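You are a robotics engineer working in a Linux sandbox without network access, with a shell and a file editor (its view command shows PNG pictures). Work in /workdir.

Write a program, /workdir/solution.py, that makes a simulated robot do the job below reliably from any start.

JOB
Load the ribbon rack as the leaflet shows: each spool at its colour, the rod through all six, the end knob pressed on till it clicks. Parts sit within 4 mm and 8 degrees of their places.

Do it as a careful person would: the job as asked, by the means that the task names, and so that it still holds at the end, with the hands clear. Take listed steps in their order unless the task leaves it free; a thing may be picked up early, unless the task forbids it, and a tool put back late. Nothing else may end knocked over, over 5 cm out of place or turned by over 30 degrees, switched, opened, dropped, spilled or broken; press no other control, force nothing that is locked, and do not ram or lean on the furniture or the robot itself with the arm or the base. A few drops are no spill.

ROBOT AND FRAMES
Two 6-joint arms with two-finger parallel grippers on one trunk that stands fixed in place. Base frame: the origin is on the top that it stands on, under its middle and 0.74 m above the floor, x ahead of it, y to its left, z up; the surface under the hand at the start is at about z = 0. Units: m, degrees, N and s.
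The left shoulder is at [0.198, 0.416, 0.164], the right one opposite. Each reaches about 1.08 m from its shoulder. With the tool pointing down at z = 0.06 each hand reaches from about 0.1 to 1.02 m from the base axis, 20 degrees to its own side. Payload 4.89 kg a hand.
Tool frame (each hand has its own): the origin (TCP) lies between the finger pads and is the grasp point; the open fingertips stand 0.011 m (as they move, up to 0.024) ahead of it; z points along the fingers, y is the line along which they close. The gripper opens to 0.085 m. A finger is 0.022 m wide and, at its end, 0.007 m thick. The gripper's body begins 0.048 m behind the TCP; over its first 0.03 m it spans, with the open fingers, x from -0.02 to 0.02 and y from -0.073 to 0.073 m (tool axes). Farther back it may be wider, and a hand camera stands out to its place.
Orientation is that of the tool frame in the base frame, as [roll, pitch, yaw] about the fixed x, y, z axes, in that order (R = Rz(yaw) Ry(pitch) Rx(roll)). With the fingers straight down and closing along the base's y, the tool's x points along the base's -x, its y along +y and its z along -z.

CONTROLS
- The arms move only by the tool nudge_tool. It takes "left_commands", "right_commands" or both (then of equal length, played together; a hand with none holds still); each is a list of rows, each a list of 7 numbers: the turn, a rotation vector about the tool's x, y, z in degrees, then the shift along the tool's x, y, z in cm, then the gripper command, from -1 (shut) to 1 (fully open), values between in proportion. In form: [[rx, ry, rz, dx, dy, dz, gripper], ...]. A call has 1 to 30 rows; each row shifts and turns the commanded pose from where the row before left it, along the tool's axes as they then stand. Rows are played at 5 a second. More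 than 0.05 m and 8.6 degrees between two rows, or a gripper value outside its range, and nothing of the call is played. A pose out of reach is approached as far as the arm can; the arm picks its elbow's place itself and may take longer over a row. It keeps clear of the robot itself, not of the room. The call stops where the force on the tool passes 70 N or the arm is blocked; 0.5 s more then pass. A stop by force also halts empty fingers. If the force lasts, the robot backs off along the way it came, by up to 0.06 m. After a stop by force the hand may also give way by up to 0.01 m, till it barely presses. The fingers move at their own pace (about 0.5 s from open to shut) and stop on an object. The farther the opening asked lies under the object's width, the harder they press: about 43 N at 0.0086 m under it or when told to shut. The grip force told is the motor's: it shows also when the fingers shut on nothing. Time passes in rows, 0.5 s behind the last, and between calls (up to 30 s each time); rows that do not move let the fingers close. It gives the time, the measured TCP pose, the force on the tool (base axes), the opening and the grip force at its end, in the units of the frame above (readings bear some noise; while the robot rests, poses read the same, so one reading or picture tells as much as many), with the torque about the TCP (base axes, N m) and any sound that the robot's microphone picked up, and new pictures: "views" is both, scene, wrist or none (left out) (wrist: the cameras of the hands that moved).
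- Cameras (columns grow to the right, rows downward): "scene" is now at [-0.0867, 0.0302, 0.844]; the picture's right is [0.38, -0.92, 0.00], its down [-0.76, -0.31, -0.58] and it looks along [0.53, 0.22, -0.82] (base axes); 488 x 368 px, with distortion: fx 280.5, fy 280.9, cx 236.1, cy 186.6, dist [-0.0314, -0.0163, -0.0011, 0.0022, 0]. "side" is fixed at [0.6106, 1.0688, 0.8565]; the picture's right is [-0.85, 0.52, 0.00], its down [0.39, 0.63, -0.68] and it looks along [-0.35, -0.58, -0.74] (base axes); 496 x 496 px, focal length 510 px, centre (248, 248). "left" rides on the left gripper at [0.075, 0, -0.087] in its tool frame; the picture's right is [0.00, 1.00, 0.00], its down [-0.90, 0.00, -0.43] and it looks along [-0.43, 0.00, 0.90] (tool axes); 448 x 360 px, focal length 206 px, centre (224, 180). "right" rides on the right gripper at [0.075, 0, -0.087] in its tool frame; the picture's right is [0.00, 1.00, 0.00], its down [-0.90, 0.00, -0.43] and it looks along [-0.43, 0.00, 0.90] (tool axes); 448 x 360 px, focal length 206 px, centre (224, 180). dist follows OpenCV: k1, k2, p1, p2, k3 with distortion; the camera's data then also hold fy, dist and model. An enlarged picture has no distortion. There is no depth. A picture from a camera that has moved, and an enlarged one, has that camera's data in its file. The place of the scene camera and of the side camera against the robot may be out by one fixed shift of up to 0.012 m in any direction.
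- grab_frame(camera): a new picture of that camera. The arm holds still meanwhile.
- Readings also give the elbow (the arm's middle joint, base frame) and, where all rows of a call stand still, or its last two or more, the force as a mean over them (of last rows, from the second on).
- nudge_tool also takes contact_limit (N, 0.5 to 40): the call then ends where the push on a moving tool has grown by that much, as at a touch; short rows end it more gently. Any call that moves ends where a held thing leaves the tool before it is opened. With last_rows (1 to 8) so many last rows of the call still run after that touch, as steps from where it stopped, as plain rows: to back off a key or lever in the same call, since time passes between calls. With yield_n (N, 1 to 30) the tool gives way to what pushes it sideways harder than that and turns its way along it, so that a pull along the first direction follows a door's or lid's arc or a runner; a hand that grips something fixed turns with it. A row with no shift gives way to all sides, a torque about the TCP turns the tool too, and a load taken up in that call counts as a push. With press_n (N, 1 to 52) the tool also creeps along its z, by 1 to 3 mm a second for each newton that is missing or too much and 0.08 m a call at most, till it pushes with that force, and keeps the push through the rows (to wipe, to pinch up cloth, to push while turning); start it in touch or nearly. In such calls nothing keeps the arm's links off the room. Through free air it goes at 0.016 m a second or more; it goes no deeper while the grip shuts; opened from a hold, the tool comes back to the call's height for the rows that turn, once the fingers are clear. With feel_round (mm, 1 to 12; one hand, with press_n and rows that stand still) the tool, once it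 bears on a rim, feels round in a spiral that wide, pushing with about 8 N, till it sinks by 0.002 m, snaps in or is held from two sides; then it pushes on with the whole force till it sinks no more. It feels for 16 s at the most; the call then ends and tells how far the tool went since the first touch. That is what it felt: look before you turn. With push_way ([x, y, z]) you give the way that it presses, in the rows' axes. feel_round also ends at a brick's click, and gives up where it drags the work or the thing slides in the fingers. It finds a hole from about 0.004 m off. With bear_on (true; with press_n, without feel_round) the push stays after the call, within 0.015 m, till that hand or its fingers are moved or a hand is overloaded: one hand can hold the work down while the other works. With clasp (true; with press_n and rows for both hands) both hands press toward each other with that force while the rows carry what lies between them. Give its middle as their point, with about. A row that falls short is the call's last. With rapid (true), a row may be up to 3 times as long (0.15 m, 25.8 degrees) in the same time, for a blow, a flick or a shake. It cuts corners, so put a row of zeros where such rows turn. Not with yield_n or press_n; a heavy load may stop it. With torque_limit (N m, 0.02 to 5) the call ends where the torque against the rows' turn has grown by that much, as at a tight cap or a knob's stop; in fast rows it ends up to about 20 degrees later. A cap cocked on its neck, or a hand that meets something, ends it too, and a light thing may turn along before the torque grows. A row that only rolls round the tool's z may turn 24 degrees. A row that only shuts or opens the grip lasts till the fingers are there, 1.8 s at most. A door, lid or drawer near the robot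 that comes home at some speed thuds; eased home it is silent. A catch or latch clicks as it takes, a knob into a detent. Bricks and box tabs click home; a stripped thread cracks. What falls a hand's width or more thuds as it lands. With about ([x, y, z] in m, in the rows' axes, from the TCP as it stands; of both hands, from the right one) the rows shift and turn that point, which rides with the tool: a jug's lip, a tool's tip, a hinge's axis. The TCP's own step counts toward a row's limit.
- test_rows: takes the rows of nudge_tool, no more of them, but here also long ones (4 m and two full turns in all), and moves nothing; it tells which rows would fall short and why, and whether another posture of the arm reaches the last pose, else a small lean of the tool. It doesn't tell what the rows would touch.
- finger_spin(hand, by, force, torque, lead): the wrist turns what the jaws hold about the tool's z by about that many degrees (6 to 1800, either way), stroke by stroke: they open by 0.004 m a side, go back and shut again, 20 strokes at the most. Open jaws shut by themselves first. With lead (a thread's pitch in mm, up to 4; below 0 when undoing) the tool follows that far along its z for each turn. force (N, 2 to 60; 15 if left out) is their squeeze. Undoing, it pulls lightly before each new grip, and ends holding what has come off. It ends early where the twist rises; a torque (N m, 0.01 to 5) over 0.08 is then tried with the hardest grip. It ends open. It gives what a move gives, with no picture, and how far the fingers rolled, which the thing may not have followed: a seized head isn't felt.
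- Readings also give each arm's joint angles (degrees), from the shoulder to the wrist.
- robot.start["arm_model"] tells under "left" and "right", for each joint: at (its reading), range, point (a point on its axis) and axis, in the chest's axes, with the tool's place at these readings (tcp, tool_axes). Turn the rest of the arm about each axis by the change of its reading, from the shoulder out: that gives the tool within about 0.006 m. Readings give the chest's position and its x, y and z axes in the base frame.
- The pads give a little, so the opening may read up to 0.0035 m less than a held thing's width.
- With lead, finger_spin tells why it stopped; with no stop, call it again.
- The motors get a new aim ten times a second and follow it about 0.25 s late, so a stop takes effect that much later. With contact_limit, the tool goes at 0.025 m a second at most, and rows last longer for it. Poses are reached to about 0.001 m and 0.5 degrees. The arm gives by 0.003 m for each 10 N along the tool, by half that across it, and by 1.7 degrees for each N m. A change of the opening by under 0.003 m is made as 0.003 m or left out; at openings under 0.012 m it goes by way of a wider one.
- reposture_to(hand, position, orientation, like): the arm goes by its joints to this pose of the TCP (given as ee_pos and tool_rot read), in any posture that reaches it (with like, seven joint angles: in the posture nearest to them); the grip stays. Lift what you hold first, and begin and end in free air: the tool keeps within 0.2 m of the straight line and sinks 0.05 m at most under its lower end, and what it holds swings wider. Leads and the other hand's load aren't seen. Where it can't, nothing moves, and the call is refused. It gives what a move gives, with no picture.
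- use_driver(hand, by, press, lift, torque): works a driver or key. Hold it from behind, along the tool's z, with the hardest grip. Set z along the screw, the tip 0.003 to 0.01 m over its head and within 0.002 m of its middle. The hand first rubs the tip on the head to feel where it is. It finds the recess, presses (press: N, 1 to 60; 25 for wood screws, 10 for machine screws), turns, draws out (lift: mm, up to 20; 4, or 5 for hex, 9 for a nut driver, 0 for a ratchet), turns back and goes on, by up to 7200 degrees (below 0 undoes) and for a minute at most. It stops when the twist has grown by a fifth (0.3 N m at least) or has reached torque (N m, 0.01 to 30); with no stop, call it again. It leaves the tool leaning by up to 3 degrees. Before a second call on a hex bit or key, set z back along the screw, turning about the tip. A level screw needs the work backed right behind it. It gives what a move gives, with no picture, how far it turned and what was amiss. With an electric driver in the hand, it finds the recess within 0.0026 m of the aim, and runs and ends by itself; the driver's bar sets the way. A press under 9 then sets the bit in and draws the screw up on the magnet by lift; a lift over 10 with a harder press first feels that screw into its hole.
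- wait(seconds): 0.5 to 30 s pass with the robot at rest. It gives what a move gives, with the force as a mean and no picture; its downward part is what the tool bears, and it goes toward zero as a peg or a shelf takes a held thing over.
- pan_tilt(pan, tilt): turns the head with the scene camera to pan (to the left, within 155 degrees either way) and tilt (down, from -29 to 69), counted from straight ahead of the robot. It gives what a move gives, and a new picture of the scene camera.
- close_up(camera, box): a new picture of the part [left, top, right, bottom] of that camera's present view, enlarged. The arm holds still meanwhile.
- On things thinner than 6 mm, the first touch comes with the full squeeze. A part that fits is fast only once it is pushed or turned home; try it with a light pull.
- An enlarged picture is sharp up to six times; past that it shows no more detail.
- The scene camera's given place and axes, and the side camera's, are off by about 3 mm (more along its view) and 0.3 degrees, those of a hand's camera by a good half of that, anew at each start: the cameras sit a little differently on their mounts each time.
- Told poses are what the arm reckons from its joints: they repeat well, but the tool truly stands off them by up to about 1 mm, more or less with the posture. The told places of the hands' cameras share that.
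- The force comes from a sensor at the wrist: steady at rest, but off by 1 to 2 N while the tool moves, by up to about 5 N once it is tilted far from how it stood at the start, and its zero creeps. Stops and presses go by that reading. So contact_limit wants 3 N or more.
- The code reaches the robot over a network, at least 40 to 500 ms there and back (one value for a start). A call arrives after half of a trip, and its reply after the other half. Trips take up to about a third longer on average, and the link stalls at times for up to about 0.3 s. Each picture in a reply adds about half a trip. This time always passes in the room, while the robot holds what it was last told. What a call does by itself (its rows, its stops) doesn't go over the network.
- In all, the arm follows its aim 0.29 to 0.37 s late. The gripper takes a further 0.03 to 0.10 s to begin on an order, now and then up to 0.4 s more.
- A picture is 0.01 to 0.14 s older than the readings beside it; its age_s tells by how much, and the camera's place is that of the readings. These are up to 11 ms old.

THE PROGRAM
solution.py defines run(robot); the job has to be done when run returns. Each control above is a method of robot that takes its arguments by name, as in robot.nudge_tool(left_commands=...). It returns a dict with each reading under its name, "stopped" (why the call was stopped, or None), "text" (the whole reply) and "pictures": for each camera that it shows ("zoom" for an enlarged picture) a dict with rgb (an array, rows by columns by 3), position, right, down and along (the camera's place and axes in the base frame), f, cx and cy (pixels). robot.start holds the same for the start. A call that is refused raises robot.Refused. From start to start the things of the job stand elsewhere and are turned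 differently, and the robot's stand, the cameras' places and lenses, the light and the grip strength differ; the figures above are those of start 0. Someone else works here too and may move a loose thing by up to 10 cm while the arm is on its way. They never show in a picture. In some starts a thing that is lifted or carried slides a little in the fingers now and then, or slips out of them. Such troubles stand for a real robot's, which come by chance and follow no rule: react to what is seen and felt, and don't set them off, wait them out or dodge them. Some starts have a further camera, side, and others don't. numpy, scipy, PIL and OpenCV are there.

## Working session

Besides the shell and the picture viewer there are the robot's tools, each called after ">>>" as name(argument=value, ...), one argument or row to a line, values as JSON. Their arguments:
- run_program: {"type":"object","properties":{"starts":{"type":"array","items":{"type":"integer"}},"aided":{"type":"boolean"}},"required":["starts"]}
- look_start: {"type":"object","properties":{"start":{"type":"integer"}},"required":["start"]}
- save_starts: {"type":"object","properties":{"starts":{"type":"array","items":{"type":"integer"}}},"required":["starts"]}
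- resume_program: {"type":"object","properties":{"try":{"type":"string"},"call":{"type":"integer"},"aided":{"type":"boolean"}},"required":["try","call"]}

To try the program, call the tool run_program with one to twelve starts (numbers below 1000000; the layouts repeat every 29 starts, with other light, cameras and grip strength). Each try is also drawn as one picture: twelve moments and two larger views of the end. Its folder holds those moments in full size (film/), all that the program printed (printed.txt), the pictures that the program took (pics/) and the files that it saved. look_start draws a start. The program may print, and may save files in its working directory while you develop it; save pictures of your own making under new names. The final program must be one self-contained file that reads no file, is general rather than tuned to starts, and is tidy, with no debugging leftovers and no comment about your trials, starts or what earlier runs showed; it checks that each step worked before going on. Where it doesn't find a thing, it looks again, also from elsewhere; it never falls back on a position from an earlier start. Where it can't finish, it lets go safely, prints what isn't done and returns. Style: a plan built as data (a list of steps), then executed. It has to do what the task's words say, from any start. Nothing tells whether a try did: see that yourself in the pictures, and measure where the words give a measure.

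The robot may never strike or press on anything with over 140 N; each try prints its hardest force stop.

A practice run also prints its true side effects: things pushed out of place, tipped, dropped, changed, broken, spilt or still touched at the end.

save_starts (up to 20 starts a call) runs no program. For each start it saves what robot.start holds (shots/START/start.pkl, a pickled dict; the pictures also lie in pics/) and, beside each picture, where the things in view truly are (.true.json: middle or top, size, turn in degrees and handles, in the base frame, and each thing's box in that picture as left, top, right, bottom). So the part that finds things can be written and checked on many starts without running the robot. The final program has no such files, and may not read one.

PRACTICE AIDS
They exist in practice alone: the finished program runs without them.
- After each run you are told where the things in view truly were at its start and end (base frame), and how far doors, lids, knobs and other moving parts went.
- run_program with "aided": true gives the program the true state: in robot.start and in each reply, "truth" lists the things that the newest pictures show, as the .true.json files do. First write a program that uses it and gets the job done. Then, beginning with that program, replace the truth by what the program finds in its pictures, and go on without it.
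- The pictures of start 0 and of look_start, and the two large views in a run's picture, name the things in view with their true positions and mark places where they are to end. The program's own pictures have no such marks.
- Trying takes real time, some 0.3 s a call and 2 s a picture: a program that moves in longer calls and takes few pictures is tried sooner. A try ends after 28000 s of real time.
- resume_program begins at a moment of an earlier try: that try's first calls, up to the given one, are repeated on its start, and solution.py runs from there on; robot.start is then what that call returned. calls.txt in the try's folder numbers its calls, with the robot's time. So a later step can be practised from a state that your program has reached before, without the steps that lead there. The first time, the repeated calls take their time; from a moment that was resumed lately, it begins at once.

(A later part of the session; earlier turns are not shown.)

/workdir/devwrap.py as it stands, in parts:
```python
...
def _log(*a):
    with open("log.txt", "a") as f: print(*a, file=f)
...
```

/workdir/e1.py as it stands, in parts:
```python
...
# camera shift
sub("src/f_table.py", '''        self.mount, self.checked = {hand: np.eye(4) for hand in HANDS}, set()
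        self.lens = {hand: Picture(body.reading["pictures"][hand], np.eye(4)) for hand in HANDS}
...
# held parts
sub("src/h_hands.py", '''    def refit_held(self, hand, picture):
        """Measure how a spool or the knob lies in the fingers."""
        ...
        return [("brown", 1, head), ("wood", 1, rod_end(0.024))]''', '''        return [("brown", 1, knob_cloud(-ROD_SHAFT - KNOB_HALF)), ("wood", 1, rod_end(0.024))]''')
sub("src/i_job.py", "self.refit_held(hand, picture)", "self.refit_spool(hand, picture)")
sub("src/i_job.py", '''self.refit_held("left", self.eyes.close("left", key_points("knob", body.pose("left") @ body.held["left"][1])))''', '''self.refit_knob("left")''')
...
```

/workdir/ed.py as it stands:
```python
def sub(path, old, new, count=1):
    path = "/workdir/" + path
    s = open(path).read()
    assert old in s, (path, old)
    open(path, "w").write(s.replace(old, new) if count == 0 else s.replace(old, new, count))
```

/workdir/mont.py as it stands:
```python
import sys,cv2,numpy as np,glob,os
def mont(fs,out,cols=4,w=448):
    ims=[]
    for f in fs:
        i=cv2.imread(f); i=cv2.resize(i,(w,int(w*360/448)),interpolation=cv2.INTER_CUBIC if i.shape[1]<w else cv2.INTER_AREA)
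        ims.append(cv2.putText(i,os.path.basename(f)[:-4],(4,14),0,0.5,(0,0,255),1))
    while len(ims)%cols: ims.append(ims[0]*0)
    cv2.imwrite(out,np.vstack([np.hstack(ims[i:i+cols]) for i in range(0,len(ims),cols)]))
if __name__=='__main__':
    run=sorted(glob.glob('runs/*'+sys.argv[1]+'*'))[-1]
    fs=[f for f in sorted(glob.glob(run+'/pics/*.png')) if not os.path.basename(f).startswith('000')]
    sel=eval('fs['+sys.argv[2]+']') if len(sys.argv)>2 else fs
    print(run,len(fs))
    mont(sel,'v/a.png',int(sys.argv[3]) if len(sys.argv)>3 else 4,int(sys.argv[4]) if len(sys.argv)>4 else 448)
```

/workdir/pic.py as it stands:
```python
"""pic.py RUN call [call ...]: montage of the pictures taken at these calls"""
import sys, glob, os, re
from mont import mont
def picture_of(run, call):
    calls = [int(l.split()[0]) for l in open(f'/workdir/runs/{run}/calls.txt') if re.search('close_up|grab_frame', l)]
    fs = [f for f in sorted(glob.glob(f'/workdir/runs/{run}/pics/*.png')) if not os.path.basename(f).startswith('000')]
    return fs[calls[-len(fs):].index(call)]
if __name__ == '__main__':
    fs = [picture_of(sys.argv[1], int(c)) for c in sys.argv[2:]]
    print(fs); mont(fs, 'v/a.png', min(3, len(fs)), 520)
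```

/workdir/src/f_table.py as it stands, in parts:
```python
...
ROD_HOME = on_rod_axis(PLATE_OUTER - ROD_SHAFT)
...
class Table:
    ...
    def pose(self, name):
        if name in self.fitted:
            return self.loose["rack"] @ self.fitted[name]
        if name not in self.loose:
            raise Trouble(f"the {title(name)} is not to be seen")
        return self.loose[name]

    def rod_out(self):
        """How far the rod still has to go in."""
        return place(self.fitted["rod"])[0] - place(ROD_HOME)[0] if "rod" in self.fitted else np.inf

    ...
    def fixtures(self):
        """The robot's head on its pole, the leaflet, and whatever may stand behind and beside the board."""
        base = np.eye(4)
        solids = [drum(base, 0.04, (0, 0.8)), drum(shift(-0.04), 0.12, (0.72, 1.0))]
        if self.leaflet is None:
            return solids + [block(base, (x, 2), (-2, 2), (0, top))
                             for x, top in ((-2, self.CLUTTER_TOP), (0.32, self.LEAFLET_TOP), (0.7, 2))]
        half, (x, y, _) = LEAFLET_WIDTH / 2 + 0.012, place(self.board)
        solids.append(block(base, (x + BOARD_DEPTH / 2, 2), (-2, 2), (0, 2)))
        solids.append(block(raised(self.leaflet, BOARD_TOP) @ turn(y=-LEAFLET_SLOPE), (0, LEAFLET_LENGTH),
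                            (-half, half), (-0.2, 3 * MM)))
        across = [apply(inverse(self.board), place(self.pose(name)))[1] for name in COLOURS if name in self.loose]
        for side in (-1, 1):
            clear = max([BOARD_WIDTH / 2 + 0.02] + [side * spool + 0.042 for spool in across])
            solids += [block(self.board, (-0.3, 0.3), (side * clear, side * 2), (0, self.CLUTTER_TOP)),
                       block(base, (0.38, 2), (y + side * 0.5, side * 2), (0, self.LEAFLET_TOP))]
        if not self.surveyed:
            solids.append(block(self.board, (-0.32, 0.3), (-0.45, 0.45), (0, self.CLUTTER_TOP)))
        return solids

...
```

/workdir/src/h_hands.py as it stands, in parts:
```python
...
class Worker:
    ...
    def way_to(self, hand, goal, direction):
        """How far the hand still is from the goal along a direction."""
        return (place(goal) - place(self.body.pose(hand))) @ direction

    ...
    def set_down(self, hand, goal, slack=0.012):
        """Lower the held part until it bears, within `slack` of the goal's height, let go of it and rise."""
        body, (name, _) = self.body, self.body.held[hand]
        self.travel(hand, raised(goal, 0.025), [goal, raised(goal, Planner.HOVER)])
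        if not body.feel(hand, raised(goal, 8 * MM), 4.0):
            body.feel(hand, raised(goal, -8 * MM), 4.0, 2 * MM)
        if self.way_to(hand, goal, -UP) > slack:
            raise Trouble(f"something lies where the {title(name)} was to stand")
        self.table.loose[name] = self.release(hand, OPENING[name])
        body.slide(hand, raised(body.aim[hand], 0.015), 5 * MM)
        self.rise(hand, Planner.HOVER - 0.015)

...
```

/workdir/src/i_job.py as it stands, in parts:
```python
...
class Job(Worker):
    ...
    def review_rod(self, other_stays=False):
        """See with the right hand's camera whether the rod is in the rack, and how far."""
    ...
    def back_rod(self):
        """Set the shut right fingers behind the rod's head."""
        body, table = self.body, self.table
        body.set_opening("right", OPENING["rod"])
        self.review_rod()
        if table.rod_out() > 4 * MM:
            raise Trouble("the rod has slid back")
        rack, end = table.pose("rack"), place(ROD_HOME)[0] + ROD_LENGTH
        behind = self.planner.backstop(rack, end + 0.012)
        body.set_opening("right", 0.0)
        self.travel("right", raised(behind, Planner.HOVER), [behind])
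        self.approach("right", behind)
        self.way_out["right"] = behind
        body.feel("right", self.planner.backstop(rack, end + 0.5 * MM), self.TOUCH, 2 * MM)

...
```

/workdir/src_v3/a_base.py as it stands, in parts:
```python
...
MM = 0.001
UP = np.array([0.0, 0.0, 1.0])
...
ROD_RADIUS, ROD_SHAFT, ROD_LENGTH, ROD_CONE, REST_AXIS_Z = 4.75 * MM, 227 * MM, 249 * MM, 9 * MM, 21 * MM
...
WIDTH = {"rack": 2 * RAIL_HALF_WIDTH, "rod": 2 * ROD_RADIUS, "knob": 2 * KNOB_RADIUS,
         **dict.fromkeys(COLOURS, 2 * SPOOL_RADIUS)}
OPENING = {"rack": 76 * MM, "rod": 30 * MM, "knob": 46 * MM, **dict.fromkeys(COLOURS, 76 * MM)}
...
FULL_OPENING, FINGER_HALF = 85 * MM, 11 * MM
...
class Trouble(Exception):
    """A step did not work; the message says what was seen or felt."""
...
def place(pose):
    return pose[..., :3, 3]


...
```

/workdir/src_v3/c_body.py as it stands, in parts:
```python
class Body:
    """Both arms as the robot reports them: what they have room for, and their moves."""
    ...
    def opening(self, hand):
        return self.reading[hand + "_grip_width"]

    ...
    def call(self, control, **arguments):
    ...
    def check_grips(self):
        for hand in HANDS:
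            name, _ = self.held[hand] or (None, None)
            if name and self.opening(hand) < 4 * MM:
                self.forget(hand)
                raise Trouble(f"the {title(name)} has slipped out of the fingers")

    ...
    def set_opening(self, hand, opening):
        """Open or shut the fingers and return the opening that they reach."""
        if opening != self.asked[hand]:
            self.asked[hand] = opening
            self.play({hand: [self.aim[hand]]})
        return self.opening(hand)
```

```bash
cd /workdir && cat > e2.py <<'E'
from ed import sub
sub("src/f_table.py", "(y + side * 0.5, side * 2)", "(y + side * 0.55, side * 2)")
sub("src/h_hands.py", '''        if self.way_to(hand, goal, -UP) > slack:
''', '''        has_slid = body.opening(hand) < WIDTH[name] - 4 * MM
        if self.way_to(hand, goal, -UP) > slack and not has_slid:
''')
sub("src/i_job.py", '''        body.set_opening("right", OPENING["rod"])
        self.review_rod()
        if table.rod_out() > 4 * MM:
            raise Trouble("the rod has slid back")
        rack, end = table.pose("rack"), place(ROD_HOME)[0] + ROD_LENGTH
''', '''        rack, end = table.pose("rack"), place(ROD_HOME)[0] + ROD_LENGTH
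''')
E
python3 e2.py && cat > x_drop.py <<'E'

_play = Body.play; _due = {}
def _drop_play(self, waypoints, **o):
    if not _due:
        rng = np.random.default_rng(int(abs(self.robot.start["pictures"]["left"]["position"][0]) * 1e4) + int(np.asarray(self.robot.start["pictures"]["left"]["rgb"]).sum()))
        _due.update(rod=int(rng.integers(1, 14)), knob=int(rng.integers(1, 34)), rack=int(rng.integers(1, 12)), none=0)
        print(_due)
    for hand, poses in waypoints.items():
        name = self.held[hand] and self.held[hand][0]
        if name in _due and len(waypoints) == 1 and not o:
            if _due[name] < len(poses):
                n = _due.pop(name)
                if n: _play(self, {hand: poses[:n]})
                print("dropping", name, np.round(place(self.pose(hand)), 3)); _log("DROP", name)
                self.call("nudge_tool", **{hand + "_commands": [[0] * 6 + [2 * (WIDTH[name] + 0.008) / FULL_OPENING - 1]]})
                self.call("nudge_tool", **{hand + "_commands": [[0] * 6 + [-1]]})
                self.check_grips()
                return _play(self, {hand: poses[n:]})
            _due[name] -= len(poses)
    return _play(self, waypoints, **o)
Body.play = _drop_play
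ATTEMPTS = 4
E
./build.sh dev x_drop.py
```

```text
2072 solution.py
```

>>> run_program(
  starts=[113,114,115,116,117,119,121,122],
  aided=true,
)

```text
start 113: the program ran to its end; ended at 659 s after 339 calls; force stops 0; side effects: none; picture: runs/026_start113/film.png
truly, at the start (base frame, m): ribbon rack middle [0.335, 0.359, 0.04], turned -91.0 degrees; red ribbon spool middle [0.289, 0.076, 0.022], turned -140.0 degrees; orange ribbon spool middle [0.364, 0.529, 0.022], turned -69.0 degrees; yellow ribbon spool middle [0.293, 0.183, 0.022], turned 163.0 degrees; green ribbon spool middle [0.216, 0.664, 0.022], turned -121.0 degrees; blue ribbon spool middle [0.379, 0.658, 0.022], turned -91.0 degrees; purple ribbon spool middle [0.253, 0.577, 0.022], turned 166.0 degrees; spool rod middle [0.441, 0.134, 0.03], turned 179.0 degrees; rod end knob middle [0.435, 0.586, 0.02], turned 112.0 degrees; storage label middle [0.267, 0.825, 0.075], turned -90.0 degrees; label feeder middle [0.293, 0.825, 0.038], turned -90.0 degrees; washing soda box middle [0.317, 0.965, 0.018], turned 3.0 degrees; rod rest middle [0.44, 0.136, 0.02], turned -91.0 degrees; liner box middle [0.317, 1.05, 0.02], turned -2.0 degrees; polishing cloth middle [0.285, -0.185, 0.019], its own corners [[0.326, -0.287, 0.002], [0.292, -0.167, 0.001], [0.291, -0.086, 0.001], [0.172, -0.256, 0.001]], 35% lying open; ribbon rack leaflet middle [0.619, 0.332, 0.142], turned -91.0 degrees
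truly, at the end (base frame, m): ribbon rack middle [0.335, 0.362, 0.04], turned -92.0 degrees; red ribbon spool middle [0.343, 0.443, 0.051], turned -2.0 degrees; orange ribbon spool middle [0.342, 0.411, 0.051], turned 178.0 degrees; yellow ribbon spool middle [0.341, 0.379, 0.051], turned -2.0 degrees; green ribbon spool middle [0.34, 0.346, 0.051], turned 179.0 degrees; blue ribbon spool middle [0.34, 0.314, 0.051], turned 178.0 degrees; purple ribbon spool middle [0.339, 0.283, 0.051], turned -2.0 degrees; spool rod middle [0.341, 0.358, 0.053], turned 178.0 degrees; rod end knob middle [0.344, 0.48, 0.053], turned -2.0 degrees; ribbon rack leaflet middle [0.619, 0.332, 0.142], turned -91.0 degrees; grey work board middle [0.46, 0.336, 0.005], turned -91.0 degrees; polishing cloth middle [0.285, -0.185, 0.019], its own corners [[0.326, -0.287, 0.002], [0.292, -0.167, 0.001], [0.291, -0.086, 0.001], [0.172, -0.256, 0.001]], 35% lying open; rod rest middle [0.44, 0.136, 0.02], turned -91.0 degrees
{'rod': 1, 'knob': 32, 'rack': 9, 'none': 0}
dropping rod [0.44  0.082 0.061]
Could not start the rod in the purple end: the rod has slipped out of the fingers.
The rack is loaded and the knob has clicked.

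start 114: the program ran to its end; ended at 813 s after 442 calls; force stops 0; side effects: none; picture: runs/026_start114/film.png
truly, at the start (base frame, m): ribbon rack middle [0.379, -0.237, 0.04], turned -169.0 degrees; red ribbon spool middle [0.332, -0.603, 0.022], turned -128.0 degrees; orange ribbon spool middle [0.379, -0.024, 0.022], turned -90.0 degrees; yellow ribbon spool middle [0.203, -0.502, 0.02], turned 159.0 degrees; green ribbon spool middle [0.209, 0.082, 0.022], turned 169.0 degrees; blue ribbon spool middle [0.398, 0.093, 0.022], turned 18.0 degrees; purple ribbon spool middle [0.295, -0.058, 0.022], turned 72.0 degrees; spool rod middle [0.457, -0.446, 0.03], turned -180.0 degrees; rod end knob middle [0.422, -0.086, 0.02], turned 35.0 degrees; ribbon rack leaflet middle [0.629, -0.242, 0.142], turned -90.0 degrees; rod rest middle [0.457, -0.443, 0.02], turned -90.0 degrees; grey work board middle [0.47, -0.243, 0.005], turned -90.0 degrees
truly, at the end (base frame, m): ribbon rack middle [0.362, -0.246, 0.04], turned -104.0 degrees; red ribbon spool middle [0.387, -0.168, 0.051], turned 166.0 degrees; orange ribbon spool middle [0.38, -0.199, 0.051], turned -14.0 degrees; yellow ribbon spool middle [0.372, -0.23, 0.051], turned 166.0 degrees; green ribbon spool middle [0.364, -0.261, 0.051], turned -14.0 degrees; blue ribbon spool middle [0.356, -0.294, 0.051], turned -14.0 degrees; purple ribbon spool middle [0.348, -0.326, 0.051], turned -14.0 degrees; spool rod middle [0.367, -0.251, 0.053], turned 166.0 degrees; rod end knob middle [0.112, 0.25, 0.011], turned 97.0 degrees; storage label middle [0.267, 0.225, 0.075], turned -90.0 degrees; label feeder middle [0.293, 0.225, 0.038], turned -90.0 degrees; grey work board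 middle [0.47, -0.243, 0.005], turned -90.0 degrees; ribbon rack leaflet middle [0.629, -0.242, 0.142], turned -90.0 degrees; washing soda box middle [0.317, 0.365, 0.018], turned 3.0 degrees
{'rod': 2, 'knob': 8, 'rack': 10, 'none': 0}
dropping rack [ 0.368 -0.252  0.068]
Could not stand the rack where both ends can be reached: the rack has slipped out of the fingers.
dropping rod [ 0.458 -0.497  0.076]
Could not start the rod in the purple end: the rod has slipped out of the fingers.
dropping knob [ 0.371 -0.167  0.15 ]
Could not press the knob on at the red end: the knob has slipped out of the fingers.
Could not press the knob on at the red end: the knob is not where it was.
Could not press the knob on at the red end: the knob is not where it was.
Could not press the knob on at the red end: the knob is not where it was.
Not done: the knob has not clicked onto the rod.

start 115: the program ran to its end; ended at 759 s after 384 calls; force stops 0; side effects: none; picture: runs/026_start115/film.png
truly, at the start (base frame, m): ribbon rack middle [0.32, 0.34, 0.04], turned -89.0 degrees; red ribbon spool middle [0.311, 0.038, 0.022], turned -138.0 degrees; orange ribbon spool middle [0.345, 0.5, 0.022], turned -97.0 degrees; yellow ribbon spool middle [0.226, 0.213, 0.022], turned 120.0 degrees; green ribbon spool middle [0.277, 0.61, 0.022], turned -79.0 degrees; blue ribbon spool middle [0.383, 0.621, 0.022], turned 176.0 degrees; purple ribbon spool middle [0.211, 0.465, 0.022], turned -53.0 degrees; spool rod middle [0.436, 0.119, 0.03], turned -179.0 degrees; rod end knob middle [0.428, 0.448, 0.02], turned -166.0 degrees; storage label middle [0.267, 0.825, 0.075], turned -90.0 degrees; label feeder middle [0.293, 0.825, 0.038], turned -90.0 degrees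; washing soda box middle [0.317, 0.965, 0.018], turned 3.0 degrees; rod rest middle [0.435, 0.122, 0.02], turned -89.0 degrees; liner box middle [0.317, 1.05, 0.02], turned -2.0 degrees; ribbon rack leaflet middle [0.605, 0.324, 0.142], turned -89.0 degrees; polishing cloth middle [0.285, -0.185, 0.019], its own corners [[0.326, -0.287, 0.002], [0.292, -0.167, 0.001], [0.291, -0.086, 0.001], [0.172, -0.256, 0.001]], 35% lying open
truly, at the end (base frame, m): ribbon rack middle [0.338, 0.326, 0.04], turned -89.0 degrees; red ribbon spool middle [0.343, 0.407, 0.051], turned 1.0 degrees; orange ribbon spool middle [0.343, 0.375, 0.051], turned 1.0 degrees; yellow ribbon spool middle [0.344, 0.343, 0.051], turned 1.0 degrees; green ribbon spool middle [0.344, 0.309, 0.051], turned -179.0 degrees; blue ribbon spool middle [0.345, 0.279, 0.051], turned 1.0 degrees; purple ribbon spool middle [0.345, 0.244, 0.051], turned -179.0 degrees; spool rod middle [0.344, 0.322, 0.053], turned -179.0 degrees; rod end knob middle [0.496, 0.308, 0.02], turned 125.0 degrees; ribbon rack leaflet middle [0.605, 0.324, 0.142], turned -89.0 degrees; rod rest middle [0.435, 0.122, 0.02], turned -89.0 degrees; grey work board middle [0.447, 0.322, 0.005], turned -89.0 degrees; polishing cloth middle [0.285, -0.185, 0.019], its own corners [[0.326, -0.287, 0.002], [0.292, -0.167, 0.001], [0.291, -0.086, 0.001], [0.172, -0.256, 0.001]], 35% lying open
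{'rod': 13, 'knob': 11, 'rack': 9, 'none': 0}
dropping knob [0.349 0.38  0.153]
Could not press the knob on at the red end: the knob has slipped out of the fingers.
Could not press the knob on at the red end: no hand has room to stand the knob on its rim.
Could not press the knob on at the red end: no hand has room to stand the knob on its rim.
Could not press the knob on at the red end: no hand has room to stand the knob on its rim.
Not done: the knob has not clicked onto the rod.

start 116: the program ran to its end; ended at 615 s after 325 calls; force stops 0; side effects: none; picture: runs/026_start116/film.png
truly, at the start (base frame, m): ribbon rack middle [0.338, 0.327, 0.04], turned -107.0 degrees; red ribbon spool middle [0.203, 0.082, 0.02], turned -100.0 degrees; orange ribbon spool middle [0.399, 0.531, 0.022], turned 61.0 degrees; yellow ribbon spool middle [0.197, 0.18, 0.019], turned 55.0 degrees; green ribbon spool middle [0.319, 0.666, 0.022], turned 77.0 degrees; blue ribbon spool middle [0.4, 0.697, 0.022], turned 5.0 degrees; purple ribbon spool middle [0.256, 0.584, 0.022], turned 95.0 degrees; spool rod middle [0.458, 0.138, 0.03], turned 180.0 degrees; rod end knob middle [0.487, 0.533, 0.02], turned 115.0 degrees; storage label middle [0.267, 0.825, 0.075], turned -90.0 degrees; rod rest middle [0.457, 0.14, 0.02], turned -90.0 degrees; label feeder middle [0.293, 0.825, 0.038], turned -90.0 degrees; washing soda box middle [0.317, 0.965, 0.018], turned 3.0 degrees; liner box middle [0.317, 1.05, 0.02], turned -2.0 degrees; polishing cloth middle [0.285, -0.185, 0.019], its own corners [[0.326, -0.287, 0.002], [0.292, -0.167, 0.001], [0.291, -0.086, 0.001], [0.172, -0.256, 0.001]], 35% lying open; grey work board middle [0.472, 0.34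, 0.005], turned -90.0 degrees
truly, at the end (base frame, m): ribbon rack middle [0.348, 0.331, 0.04], turned -99.0 degrees; red ribbon spool middle [0.367, 0.41, 0.051], turned -9.0 degrees; orange ribbon spool middle [0.362, 0.378, 0.051], turned 171.0 degrees; yellow ribbon spool middle [0.357, 0.347, 0.051], turned 171.0 degrees; green ribbon spool middle [0.352, 0.314, 0.05], turned -9.0 degrees; blue ribbon spool middle [0.347, 0.283, 0.05], turned -9.0 degrees; purple ribbon spool middle [0.342, 0.251, 0.051], turned -9.0 degrees; spool rod middle [0.431, 0.127, 0.017], turned -173.0 degrees; rod end knob middle [0.487, 0.533, 0.02], turned 115.0 degrees; ribbon rack leaflet middle [0.631, 0.34, 0.142], turned -90.0 degrees; grey work board middle [0.472, 0.34, 0.005], turned -90.0 degrees; polishing cloth middle [0.285, -0.185, 0.019], its own corners [[0.326, -0.287, 0.002], [0.292, -0.167, 0.001], [0.291, -0.086, 0.001], [0.172, -0.256, 0.001]], 35% lying open; rod rest middle [0.457, 0.14, 0.02], turned -90.0 degrees
{'rod': 6, 'knob': 3, 'rack': 3, 'none': 0}
dropping rack [0.354 0.33  0.066]
Could not stand the rack where both ends can be reached: the rack has slipped out of the fingers.
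dropping rod [0.43  0.075 0.13 ]
Could not start the rod in the purple end: the rod has slipped out of the fingers.
Could not start the rod in the purple end: no hand has room to take the rod.
Could not start the rod in the purple end: no hand has room to take the rod.
Could not start the rod in the purple end: no hand has room to take the rod.
Not done: the rod is not through; the knob has not clicked onto the rod.

start 117: the program ran to its end; ended at 751 s after 383 calls; force stops 0; side effects: none; picture: runs/026_start117/film.png
truly, at the start (base frame, m): ribbon rack middle [0.311, -0.166, 0.04], turned -14.0 degrees; red ribbon spool middle [0.187, -0.589, 0.018], turned -24.0 degrees; orange ribbon spool middle [0.371, -0.031, 0.022], turned -90.0 degrees; yellow ribbon spool middle [0.198, -0.483, 0.021], turned 0.0 degrees; green ribbon spool middle [0.212, 0.09, 0.022], turned -73.0 degrees; blue ribbon spool middle [0.383, 0.052, 0.022], turned -117.0 degrees; purple ribbon spool middle [0.204, -0.035, 0.022], turned -121.0 degrees; spool rod middle [0.451, -0.453, 0.03], turned -180.0 degrees; rod end knob middle [0.463, -0.003, 0.02], turned -45.0 degrees; ribbon rack leaflet middle [0.622, -0.249, 0.142], turned -90.0 degrees; grey work board middle [0.463, -0.25, 0.005], turned -90.0 degrees; storage label middle [0.267, 0.225, 0.075], turned -90.0 degrees; label feeder middle [0.293, 0.225, 0.038], turned -90.0 degrees; rod rest middle [0.45, -0.45, 0.02], turned -90.0 degrees
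truly, at the end (base frame, m): ribbon rack middle [0.34, -0.227, 0.04], turned -74.0 degrees; red ribbon spool middle [0.323, -0.148, 0.051], turned 16.0 degrees; orange ribbon spool middle [0.332, -0.178, 0.051], turned -164.0 degrees; yellow ribbon spool middle [0.342, -0.211, 0.051], turned -164.0 degrees; green ribbon spool middle [0.35, -0.24, 0.051], turned -164.0 degrees; blue ribbon spool middle [0.359, -0.271, 0.051], turned -164.0 degrees; purple ribbon spool middle [0.368, -0.301, 0.051], turned -164.0 degrees; spool rod middle [0.347, -0.23, 0.053], turned -164.0 degrees; rod end knob middle [0.239, -0.082, 0.02], turned -94.0 degrees; storage label middle [0.267, 0.225, 0.075], turned -90.0 degrees; ribbon rack leaflet middle [0.622, -0.249, 0.142], turned -90.0 degrees; label feeder middle [0.293, 0.225, 0.038], turned -90.0 degrees; grey work board middle [0.463, -0.25, 0.005], turned -90.0 degrees; rod rest middle [0.45, -0.45, 0.02], turned -90.0 degrees
{'rod': 12, 'knob': 31, 'rack': 9, 'none': 0}
dropping rack [ 0.348 -0.232  0.067]
Could not stand the rack where both ends can be reached: the rack has slipped out of the fingers.
dropping knob [ 0.308 -0.112  0.119]
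Could not press the knob on at the red end: the knob has slipped out of the fingers.
Could not press the knob on at the red end: no hand has room to stand the knob on its rim.
Could not press the knob on at the red end: no hand has room to stand the knob on its rim.
Could not press the knob on at the red end: no hand has room to stand the knob on its rim.
Not done: the knob has not clicked onto the rod.

start 119: the program ran to its end; ended at 756 s after 380 calls; force stops 0; side effects: none; picture: runs/026_start119/film.png
truly, at the start (base frame, m): ribbon rack middle [0.326, 0.366, 0.04], turned -19.0 degrees; red ribbon spool middle [0.22, 0.036, 0.022], turned 105.0 degrees; orange ribbon spool middle [0.398, 0.535, 0.022], turned -147.0 degrees; yellow ribbon spool middle [0.275, 0.231, 0.022], turned 107.0 degrees; green ribbon spool middle [0.203, 0.639, 0.02], turned -148.0 degrees; blue ribbon spool middle [0.411, 0.688, 0.022], turned 73.0 degrees; purple ribbon spool middle [0.294, 0.546, 0.022], turned 171.0 degrees; spool rod middle [0.458, 0.138, 0.03], turned 180.0 degrees; rod end knob middle [0.437, 0.614, 0.02], turned -21.0 degrees; storage label middle [0.267, 0.825, 0.075], turned -90.0 degrees; label feeder middle [0.293, 0.825, 0.038], turned -90.0 degrees; rod rest middle [0.457, 0.14, 0.02], turned -90.0 degrees; washing soda box middle [0.317, 0.965, 0.018], turned 3.0 degrees; liner box middle [0.317, 1.05, 0.02], turned -2.0 degrees; polishing cloth middle [0.285, -0.185, 0.019], its own corners [[0.326, -0.287, 0.002], [0.292, -0.167, 0.001], [0.291, -0.086, 0.001], [0.172, -0.256, 0.001]], 35% lying open; carton leaflet middle [0.516, 1.14, 0.133], turned -90.0 degrees
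truly, at the end (base frame, m): ribbon rack middle [0.381, 0.34, 0.04], turned -91.0 degrees; red ribbon spool middle [0.388, 0.421, 0.051], turned 179.0 degrees; orange ribbon spool middle [0.387, 0.389, 0.051], turned 179.0 degrees; yellow ribbon spool middle [0.387, 0.357, 0.051], turned -1.0 degrees; green ribbon spool middle [0.386, 0.325, 0.051], turned 179.0 degrees; blue ribbon spool middle [0.386, 0.293, 0.051], turned -1.0 degrees; purple ribbon spool middle [0.385, 0.261, 0.051], turned -1.0 degrees; spool rod middle [0.386, 0.336, 0.053], turned 179.0 degrees; rod end knob middle [0.389, 0.458, 0.053], turned 179.0 degrees; ribbon rack leaflet middle [0.631, 0.34, 0.142], turned -90.0 degrees; grey work board middle [0.472, 0.34, 0.005], turned -90.0 degrees; polishing cloth middle [0.285, -0.185, 0.019], its own corners [[0.326, -0.287, 0.002], [0.292, -0.167, 0.001], [0.291, -0.086, 0.001], [0.172, -0.256, 0.001]], 35% lying open; rod rest middle [0.457, 0.14, 0.02], turned -90.0 degrees
{'rod': 12, 'knob': 2, 'rack': 10, 'none': 0}
dropping rack [0.368 0.349 0.098]
Could not stand the rack where both ends can be reached: the rack has slipped out of the fingers.
dropping knob [0.449 0.62  0.07 ]
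Could not press the knob on at the red end: the knob has slipped out of the fingers.
The rack is loaded and the knob has clicked.

start 121: the program ran to its end; ended at 1124 s after 589 calls; force stops 0; side effects: none; picture: runs/026_start121/film.png
truly, at the start (base frame, m): ribbon rack middle [0.333, 0.359, 0.04], turned 104.0 degrees; red ribbon spool middle [0.316, 0.017, 0.022], turned -172.0 degrees; orange ribbon spool middle [0.385, 0.53, 0.022], turned -13.0 degrees; yellow ribbon spool middle [0.201, 0.115, 0.02], turned -67.0 degrees; green ribbon spool middle [0.244, 0.679, 0.022], turned 71.0 degrees; blue ribbon spool middle [0.363, 0.697, 0.022], turned -147.0 degrees; purple ribbon spool middle [0.234, 0.594, 0.022], turned 76.0 degrees; spool rod middle [0.458, 0.138, 0.03], turned 180.0 degrees; rod end knob middle [0.47, 0.482, 0.02], turned -40.0 degrees; storage label middle [0.267, 0.825, 0.075], turned -90.0 degrees; label feeder middle [0.293, 0.825, 0.038], turned -90.0 degrees; rod rest middle [0.457, 0.14, 0.02], turned -90.0 degrees; washing soda box middle [0.317, 0.965, 0.018], turned 3.0 degrees; liner box middle [0.317, 1.05, 0.02], turned -2.0 degrees; ribbon rack leaflet middle [0.631, 0.34, 0.142], turned -90.0 degrees; carton leaflet middle [0.516, 1.14, 0.133], turned -90.0 degrees
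truly, at the end (base frame, m): ribbon rack middle [0.364, 0.344, 0.04], turned -90.0 degrees; red ribbon spool middle [0.37, 0.423, 0.051], turned 180.0 degrees; orange ribbon spool middle [0.37, 0.391, 0.051], turned 0.0 degrees; yellow ribbon spool middle [0.37, 0.359, 0.051], turned 0.0 degrees; green ribbon spool middle [0.37, 0.327, 0.051], turned 180.0 degrees; blue ribbon spool middle [0.37, 0.295, 0.051], turned 180.0 degrees; purple ribbon spool middle [0.369, 0.263, 0.051], turned 0.0 degrees; spool rod middle [0.37, 0.338, 0.053], turned 180.0 degrees; rod end knob middle [0.356, 0.485, 0.02], turned -97.0 degrees; ribbon rack leaflet middle [0.631, 0.34, 0.142], turned -90.0 degrees; grey work board middle [0.472, 0.34, 0.005], turned -90.0 degrees; polishing cloth middle [0.285, -0.185, 0.019], its own corners [[0.326, -0.287, 0.002], [0.292, -0.167, 0.001], [0.291, -0.086, 0.001], [0.172, -0.256, 0.001]], 35% lying open; rod rest middle [0.455, 0.14, 0.02], turned -91.0 degrees
{'rod': 2, 'knob': 30, 'rack': 7, 'none': 0}
dropping rack [0.337 0.354 0.064]
Could not stand the rack where both ends can be reached: the rack has slipped out of the fingers.
dropping rod [0.458 0.086 0.076]
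Could not start the rod in the purple end: the rod has slipped out of the fingers.
dropping knob [0.366 0.478 0.115]
Could not press the knob on at the red end: the knob has slipped out of the fingers.
Could not press the knob on at the red end: the knob does not go onto the rod.
Could not press the knob on at the red end: the knob does not go onto the rod.
Could not press the knob on at the red end: the knob does not go onto the rod.
Not done: the knob has not clicked onto the rod.

start 122: the program ran to its end; ended at 946 s after 463 calls; force stops 0; side effects: none; picture: runs/026_start122/film.png
truly, at the start (base frame, m): ribbon rack middle [0.384, 0.343, 0.04], turned 12.0 degrees; red ribbon spool middle [0.263, -0.026, 0.022], turned -117.0 degrees; orange ribbon spool middle [0.377, 0.556, 0.022], turned -91.0 degrees; yellow ribbon spool middle [0.221, 0.188, 0.022], turned -27.0 degrees; green ribbon spool middle [0.268, 0.63, 0.022], turned -5.0 degrees; blue ribbon spool middle [0.414, 0.669, 0.022], turned 2.0 degrees; purple ribbon spool middle [0.256, 0.53, 0.022], turned -162.0 degrees; spool rod middle [0.446, 0.133, 0.03], turned 179.0 degrees; rod end knob middle [0.445, 0.456, 0.02], turned -55.0 degrees; storage label middle [0.267, 0.825, 0.075], turned -90.0 degrees; rod rest middle [0.445, 0.135, 0.02], turned -91.0 degrees; label feeder middle [0.293, 0.825, 0.038], turned -90.0 degrees; washing soda box middle [0.317, 0.965, 0.018], turned 3.0 degrees; liner box middle [0.317, 1.05, 0.02], turned -2.0 degrees; ribbon rack leaflet middle [0.622, 0.332, 0.142], turned -91.0 degrees; polishing cloth middle [0.285, -0.185, 0.019], its own corners [[0.326, -0.287, 0.002], [0.292, -0.167, 0.001], [0.291, -0.086, 0.001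], [0.172, -0.256, 0.001]], 35% lying open
truly, at the end (base frame, m): ribbon rack middle [0.34, 0.341, 0.04], turned -91.0 degrees; red ribbon spool middle [0.347, 0.423, 0.051], turned 179.0 degrees; orange ribbon spool middle [0.347, 0.39, 0.051], turned -1.0 degrees; yellow ribbon spool middle [0.347, 0.359, 0.051], turned 179.0 degrees; green ribbon spool middle [0.346, 0.324, 0.051], turned 179.0 degrees; blue ribbon spool middle [0.346, 0.293, 0.051], turned -1.0 degrees; purple ribbon spool middle [0.345, 0.263, 0.051], turned -1.0 degrees; spool rod middle [0.346, 0.337, 0.053], turned -1.0 degrees; rod end knob middle [0.318, 0.544, 0.02], turned 58.0 degrees; ribbon rack leaflet middle [0.622, 0.332, 0.142], turned -91.0 degrees; grey work board middle [0.464, 0.335, 0.005], turned -91.0 degrees; polishing cloth middle [0.285, -0.185, 0.019], its own corners [[0.326, -0.287, 0.002], [0.292, -0.167, 0.001], [0.291, -0.086, 0.001], [0.172, -0.256, 0.001]], 35% lying open; rod rest middle [0.445, 0.135, 0.02], turned -91.0 degrees
{'rod': 4, 'knob': 28, 'rack': 5, 'none': 0}
dropping rack [0.38  0.348 0.098]
Could not stand the rack where both ends can be reached: the rack has slipped out of the fingers.
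Could not put the orange spool at its dot: the left hand fell short of its aim.
Could not let go: the orange spool has slipped out of the fingers.
dropping rod [0.444 0.081 0.129]
Could not start the rod in the purple end: the rod has slipped out of the fingers.
dropping knob [0.347 0.488 0.106]
Could not press the knob on at the red end: the knob has slipped out of the fingers.
Could not press the knob on at the red end: no hand has room to stand the knob on its rim.
Could not press the knob on at the red end: no hand has room to stand the knob on its rim.
Could not press the knob on at the red end: no hand has room to stand the knob on its rim.
Not done: the knob has not clicked onto the rod.
```

```bash
cd /workdir && for s in 114 121 122 117; do echo $s; sed -n '/DROP knob/,$p' runs/026_start$s/log.txt | grep -B1 "locate knob" | grep -v "^--" | cut -c1-150 | sed -n '1,14p'; done | grep -v "locate rack" | head -50
```

```text
114
  #366 t=None close_up {'camera': 'left', 'box': [79, 0, 366, 230]}   
    locate knob: None 
  #371 t=None close_up {'camera': 'left', 'box': [96, 19, 348, 222]}   
    locate knob: None 
  #376 t=None grab_frame {'camera': 'right'}   
    locate knob: [352.6, -157.9, 20.0] z[-0.713, 0.701, 0.0] yaw 135.5 ERR [240.6, -407.9, 9.0] true yaw 97.0 tilt 90
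  #378 t=None close_up {'camera': 'right', 'box': [178, 90, 268, 162]}   
    locate knob: None 
  #379 t=None grab_frame {'camera': 'right'}   
    locate knob: None 
  #396 t=None close_up {'camera': 'right', 'box': [81, 0, 367, 230]}   
    locate knob: None 
  #400 t=None close_up {'camera': 'left', 'box': [97, 20, 348, 222]}   
    locate knob: None 
121
  #382 t=None close_up {'camera': 'left', 'box': [79, 0, 366, 231]}   
    locate knob: [356.1, 485.5, 20.0] z[0.0, -0.0, -1.0] yaw 0.0 ERR [2.1, -0.5, 0.0] true yaw -97.0 tilt 180
  #384 t=None close_up {'camera': 'left', 'box': [179, 93, 269, 165]}   
    locate knob: [355.3, 486.3, 20.0] z[0.0, -0.0, -1.0] yaw 0.0 ERR [1.3, 0.3, 0.0] true yaw -97.0 tilt 180
  #387 t=None close_up {'camera': 'left', 'box': [180, 212, 270, 284]}   
    locate knob: [354.4, 485.7, 20.0] z[0.0, -0.0, -1.0] yaw 0.0 ERR [0.4, -0.3, 0.0] true yaw -97.0 tilt 180
  #455 t=None close_up {'camera': 'left', 'box': [80, 0, 367, 230]}   
    locate knob: [355.9, 485.3, 20.0] z[0.0, -0.0, -1.0] yaw 0.0 ERR [1.9, 0.3, 0.0] true yaw -97.0 tilt 180
  #457 t=None close_up {'camera': 'left', 'box': [179, 91, 269, 163]}   
    locate knob: [355.2, 485.6, 20.0] z[0.0, -0.0, -1.0] yaw 0.0 ERR [1.2, 0.6, 0.0] true yaw -97.0 tilt 180
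  #460 t=None close_up {'camera': 'left', 'box': [180, 211, 270, 283]}   
    locate knob: [354.4, 485.2, 20.0] z[0.0, -0.0, -1.0] yaw 0.0 ERR [0.4, 0.2, 0.0] true yaw -97.0 tilt 180
  #531 t=None close_up {'camera': 'left', 'box': [79, 0, 367, 231]}   
    locate knob: [357.0, 485.5, 20.0] z[0.0, -0.0, -1.0] yaw 0.0 ERR [2.0, -0.5, 0.0] true yaw -98.0 tilt 180
122
  #402 t=None close_up {'camera': 'left', 'box': [80, 0, 368, 231]}   
    locate knob: [318.6, 543.9, 20.0] z[0.0, -0.0, -1.0] yaw 0.0 ERR [0.6, -0.1, 0.0] true yaw 58.0 tilt 90
  #404 t=None close_up {'camera': 'left', 'box': [180, 92, 270, 164]}   
    locate knob: [318.5, 543.6, 20.0] z[0.853, -0.522, 0.0] yaw -31.5 ERR [0.5, -0.4, 0.0] true yaw 58.0 tilt 90
  #406 t=None close_up {'camera': 'left', 'box': [178, 90, 268, 162]}   
    locate knob: [318.5, 543.6, 20.0] z[0.852, -0.523, 0.0] yaw -31.5 ERR [0.5, -0.4, 0.0] true yaw 58.0 tilt 90
  #408 t=None close_up {'camera': 'left', 'box': [180, 90, 270, 162]}   
    locate knob: [318.4, 543.5, 20.0] z[0.854, -0.521, 0.0] yaw -31.4 ERR [0.4, -0.5, 0.0] true yaw 58.0 tilt 90
  #427 t=None close_up {'camera': 'left', 'box': [81, 0, 368, 231]}   
    locate knob: [318.8, 544.0, 20.0] z[0.0, -0.0, -1.0] yaw 0.0 ERR [0.8, -0.0, 0.0] true yaw 58.0 tilt 90
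  #429 t=None close_up {'camera': 'left', 'box': [179, 92, 269, 164]}   
    locate knob: [318.5, 543.6, 20.0] z[0.853, -0.523, 0.0] yaw -31.5 ERR [0.5, -0.4, 0.0] true yaw 58.0 tilt 90
  #431 t=None close_up {'camera': 'left', 'box': [179, 89, 268, 161]}   
    locate knob: [318.5, 543.7, 20.0] z[0.853, -0.522, 0.0] yaw -31.5 ERR [0.5, -0.3, 0.0] true yaw 58.0 tilt 90
117
  #328 t=None close_up {'camera': 'left', 'box': [80, 0, 366, 230]}   
    locate knob: [240.1, -82.7, 20.0] z[0.999, -0.043, 0.0] yaw -2.5 ERR [1.1, -0.7, 0.0] true yaw -94.0 tilt 90
  #330 t=None close_up {'camera': 'left', 'box': [180, 91, 269, 163]}   
    locate knob: [239.7, -82.2, 20.0] z[0.998, -0.056, 0.0] yaw -3.2 ERR [0.7, -0.2, 0.0] true yaw -94.0 tilt 90
```

```bash
cd /workdir && python3 - <<'E'
from pic import picture_of
from mont import mont
fs = [picture_of('026_start121', c) for c in (384, 387)] + [picture_of('026_start122', 404), picture_of('026_start117', 330), picture_of('026_start114', 376)]
import re
L = open('runs/026_start113/log.txt').read(); L = L[L.index('== press the knob'):]
fs += [picture_of('026_start113', int(c)) for c in re.findall(r"#(\d+) t=None close_up", L)[:2]]
L = open('runs/026_start121/log.txt').read(); L = L[L.index('#387 '):]
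fs += [picture_of('026_start121', int(c)) for c in re.findall(r"#(\d+) t=None close_up", L)[2:3]]
mont(fs, 'v/a.png', 4, 400)
E
```

```text
(no output)
```

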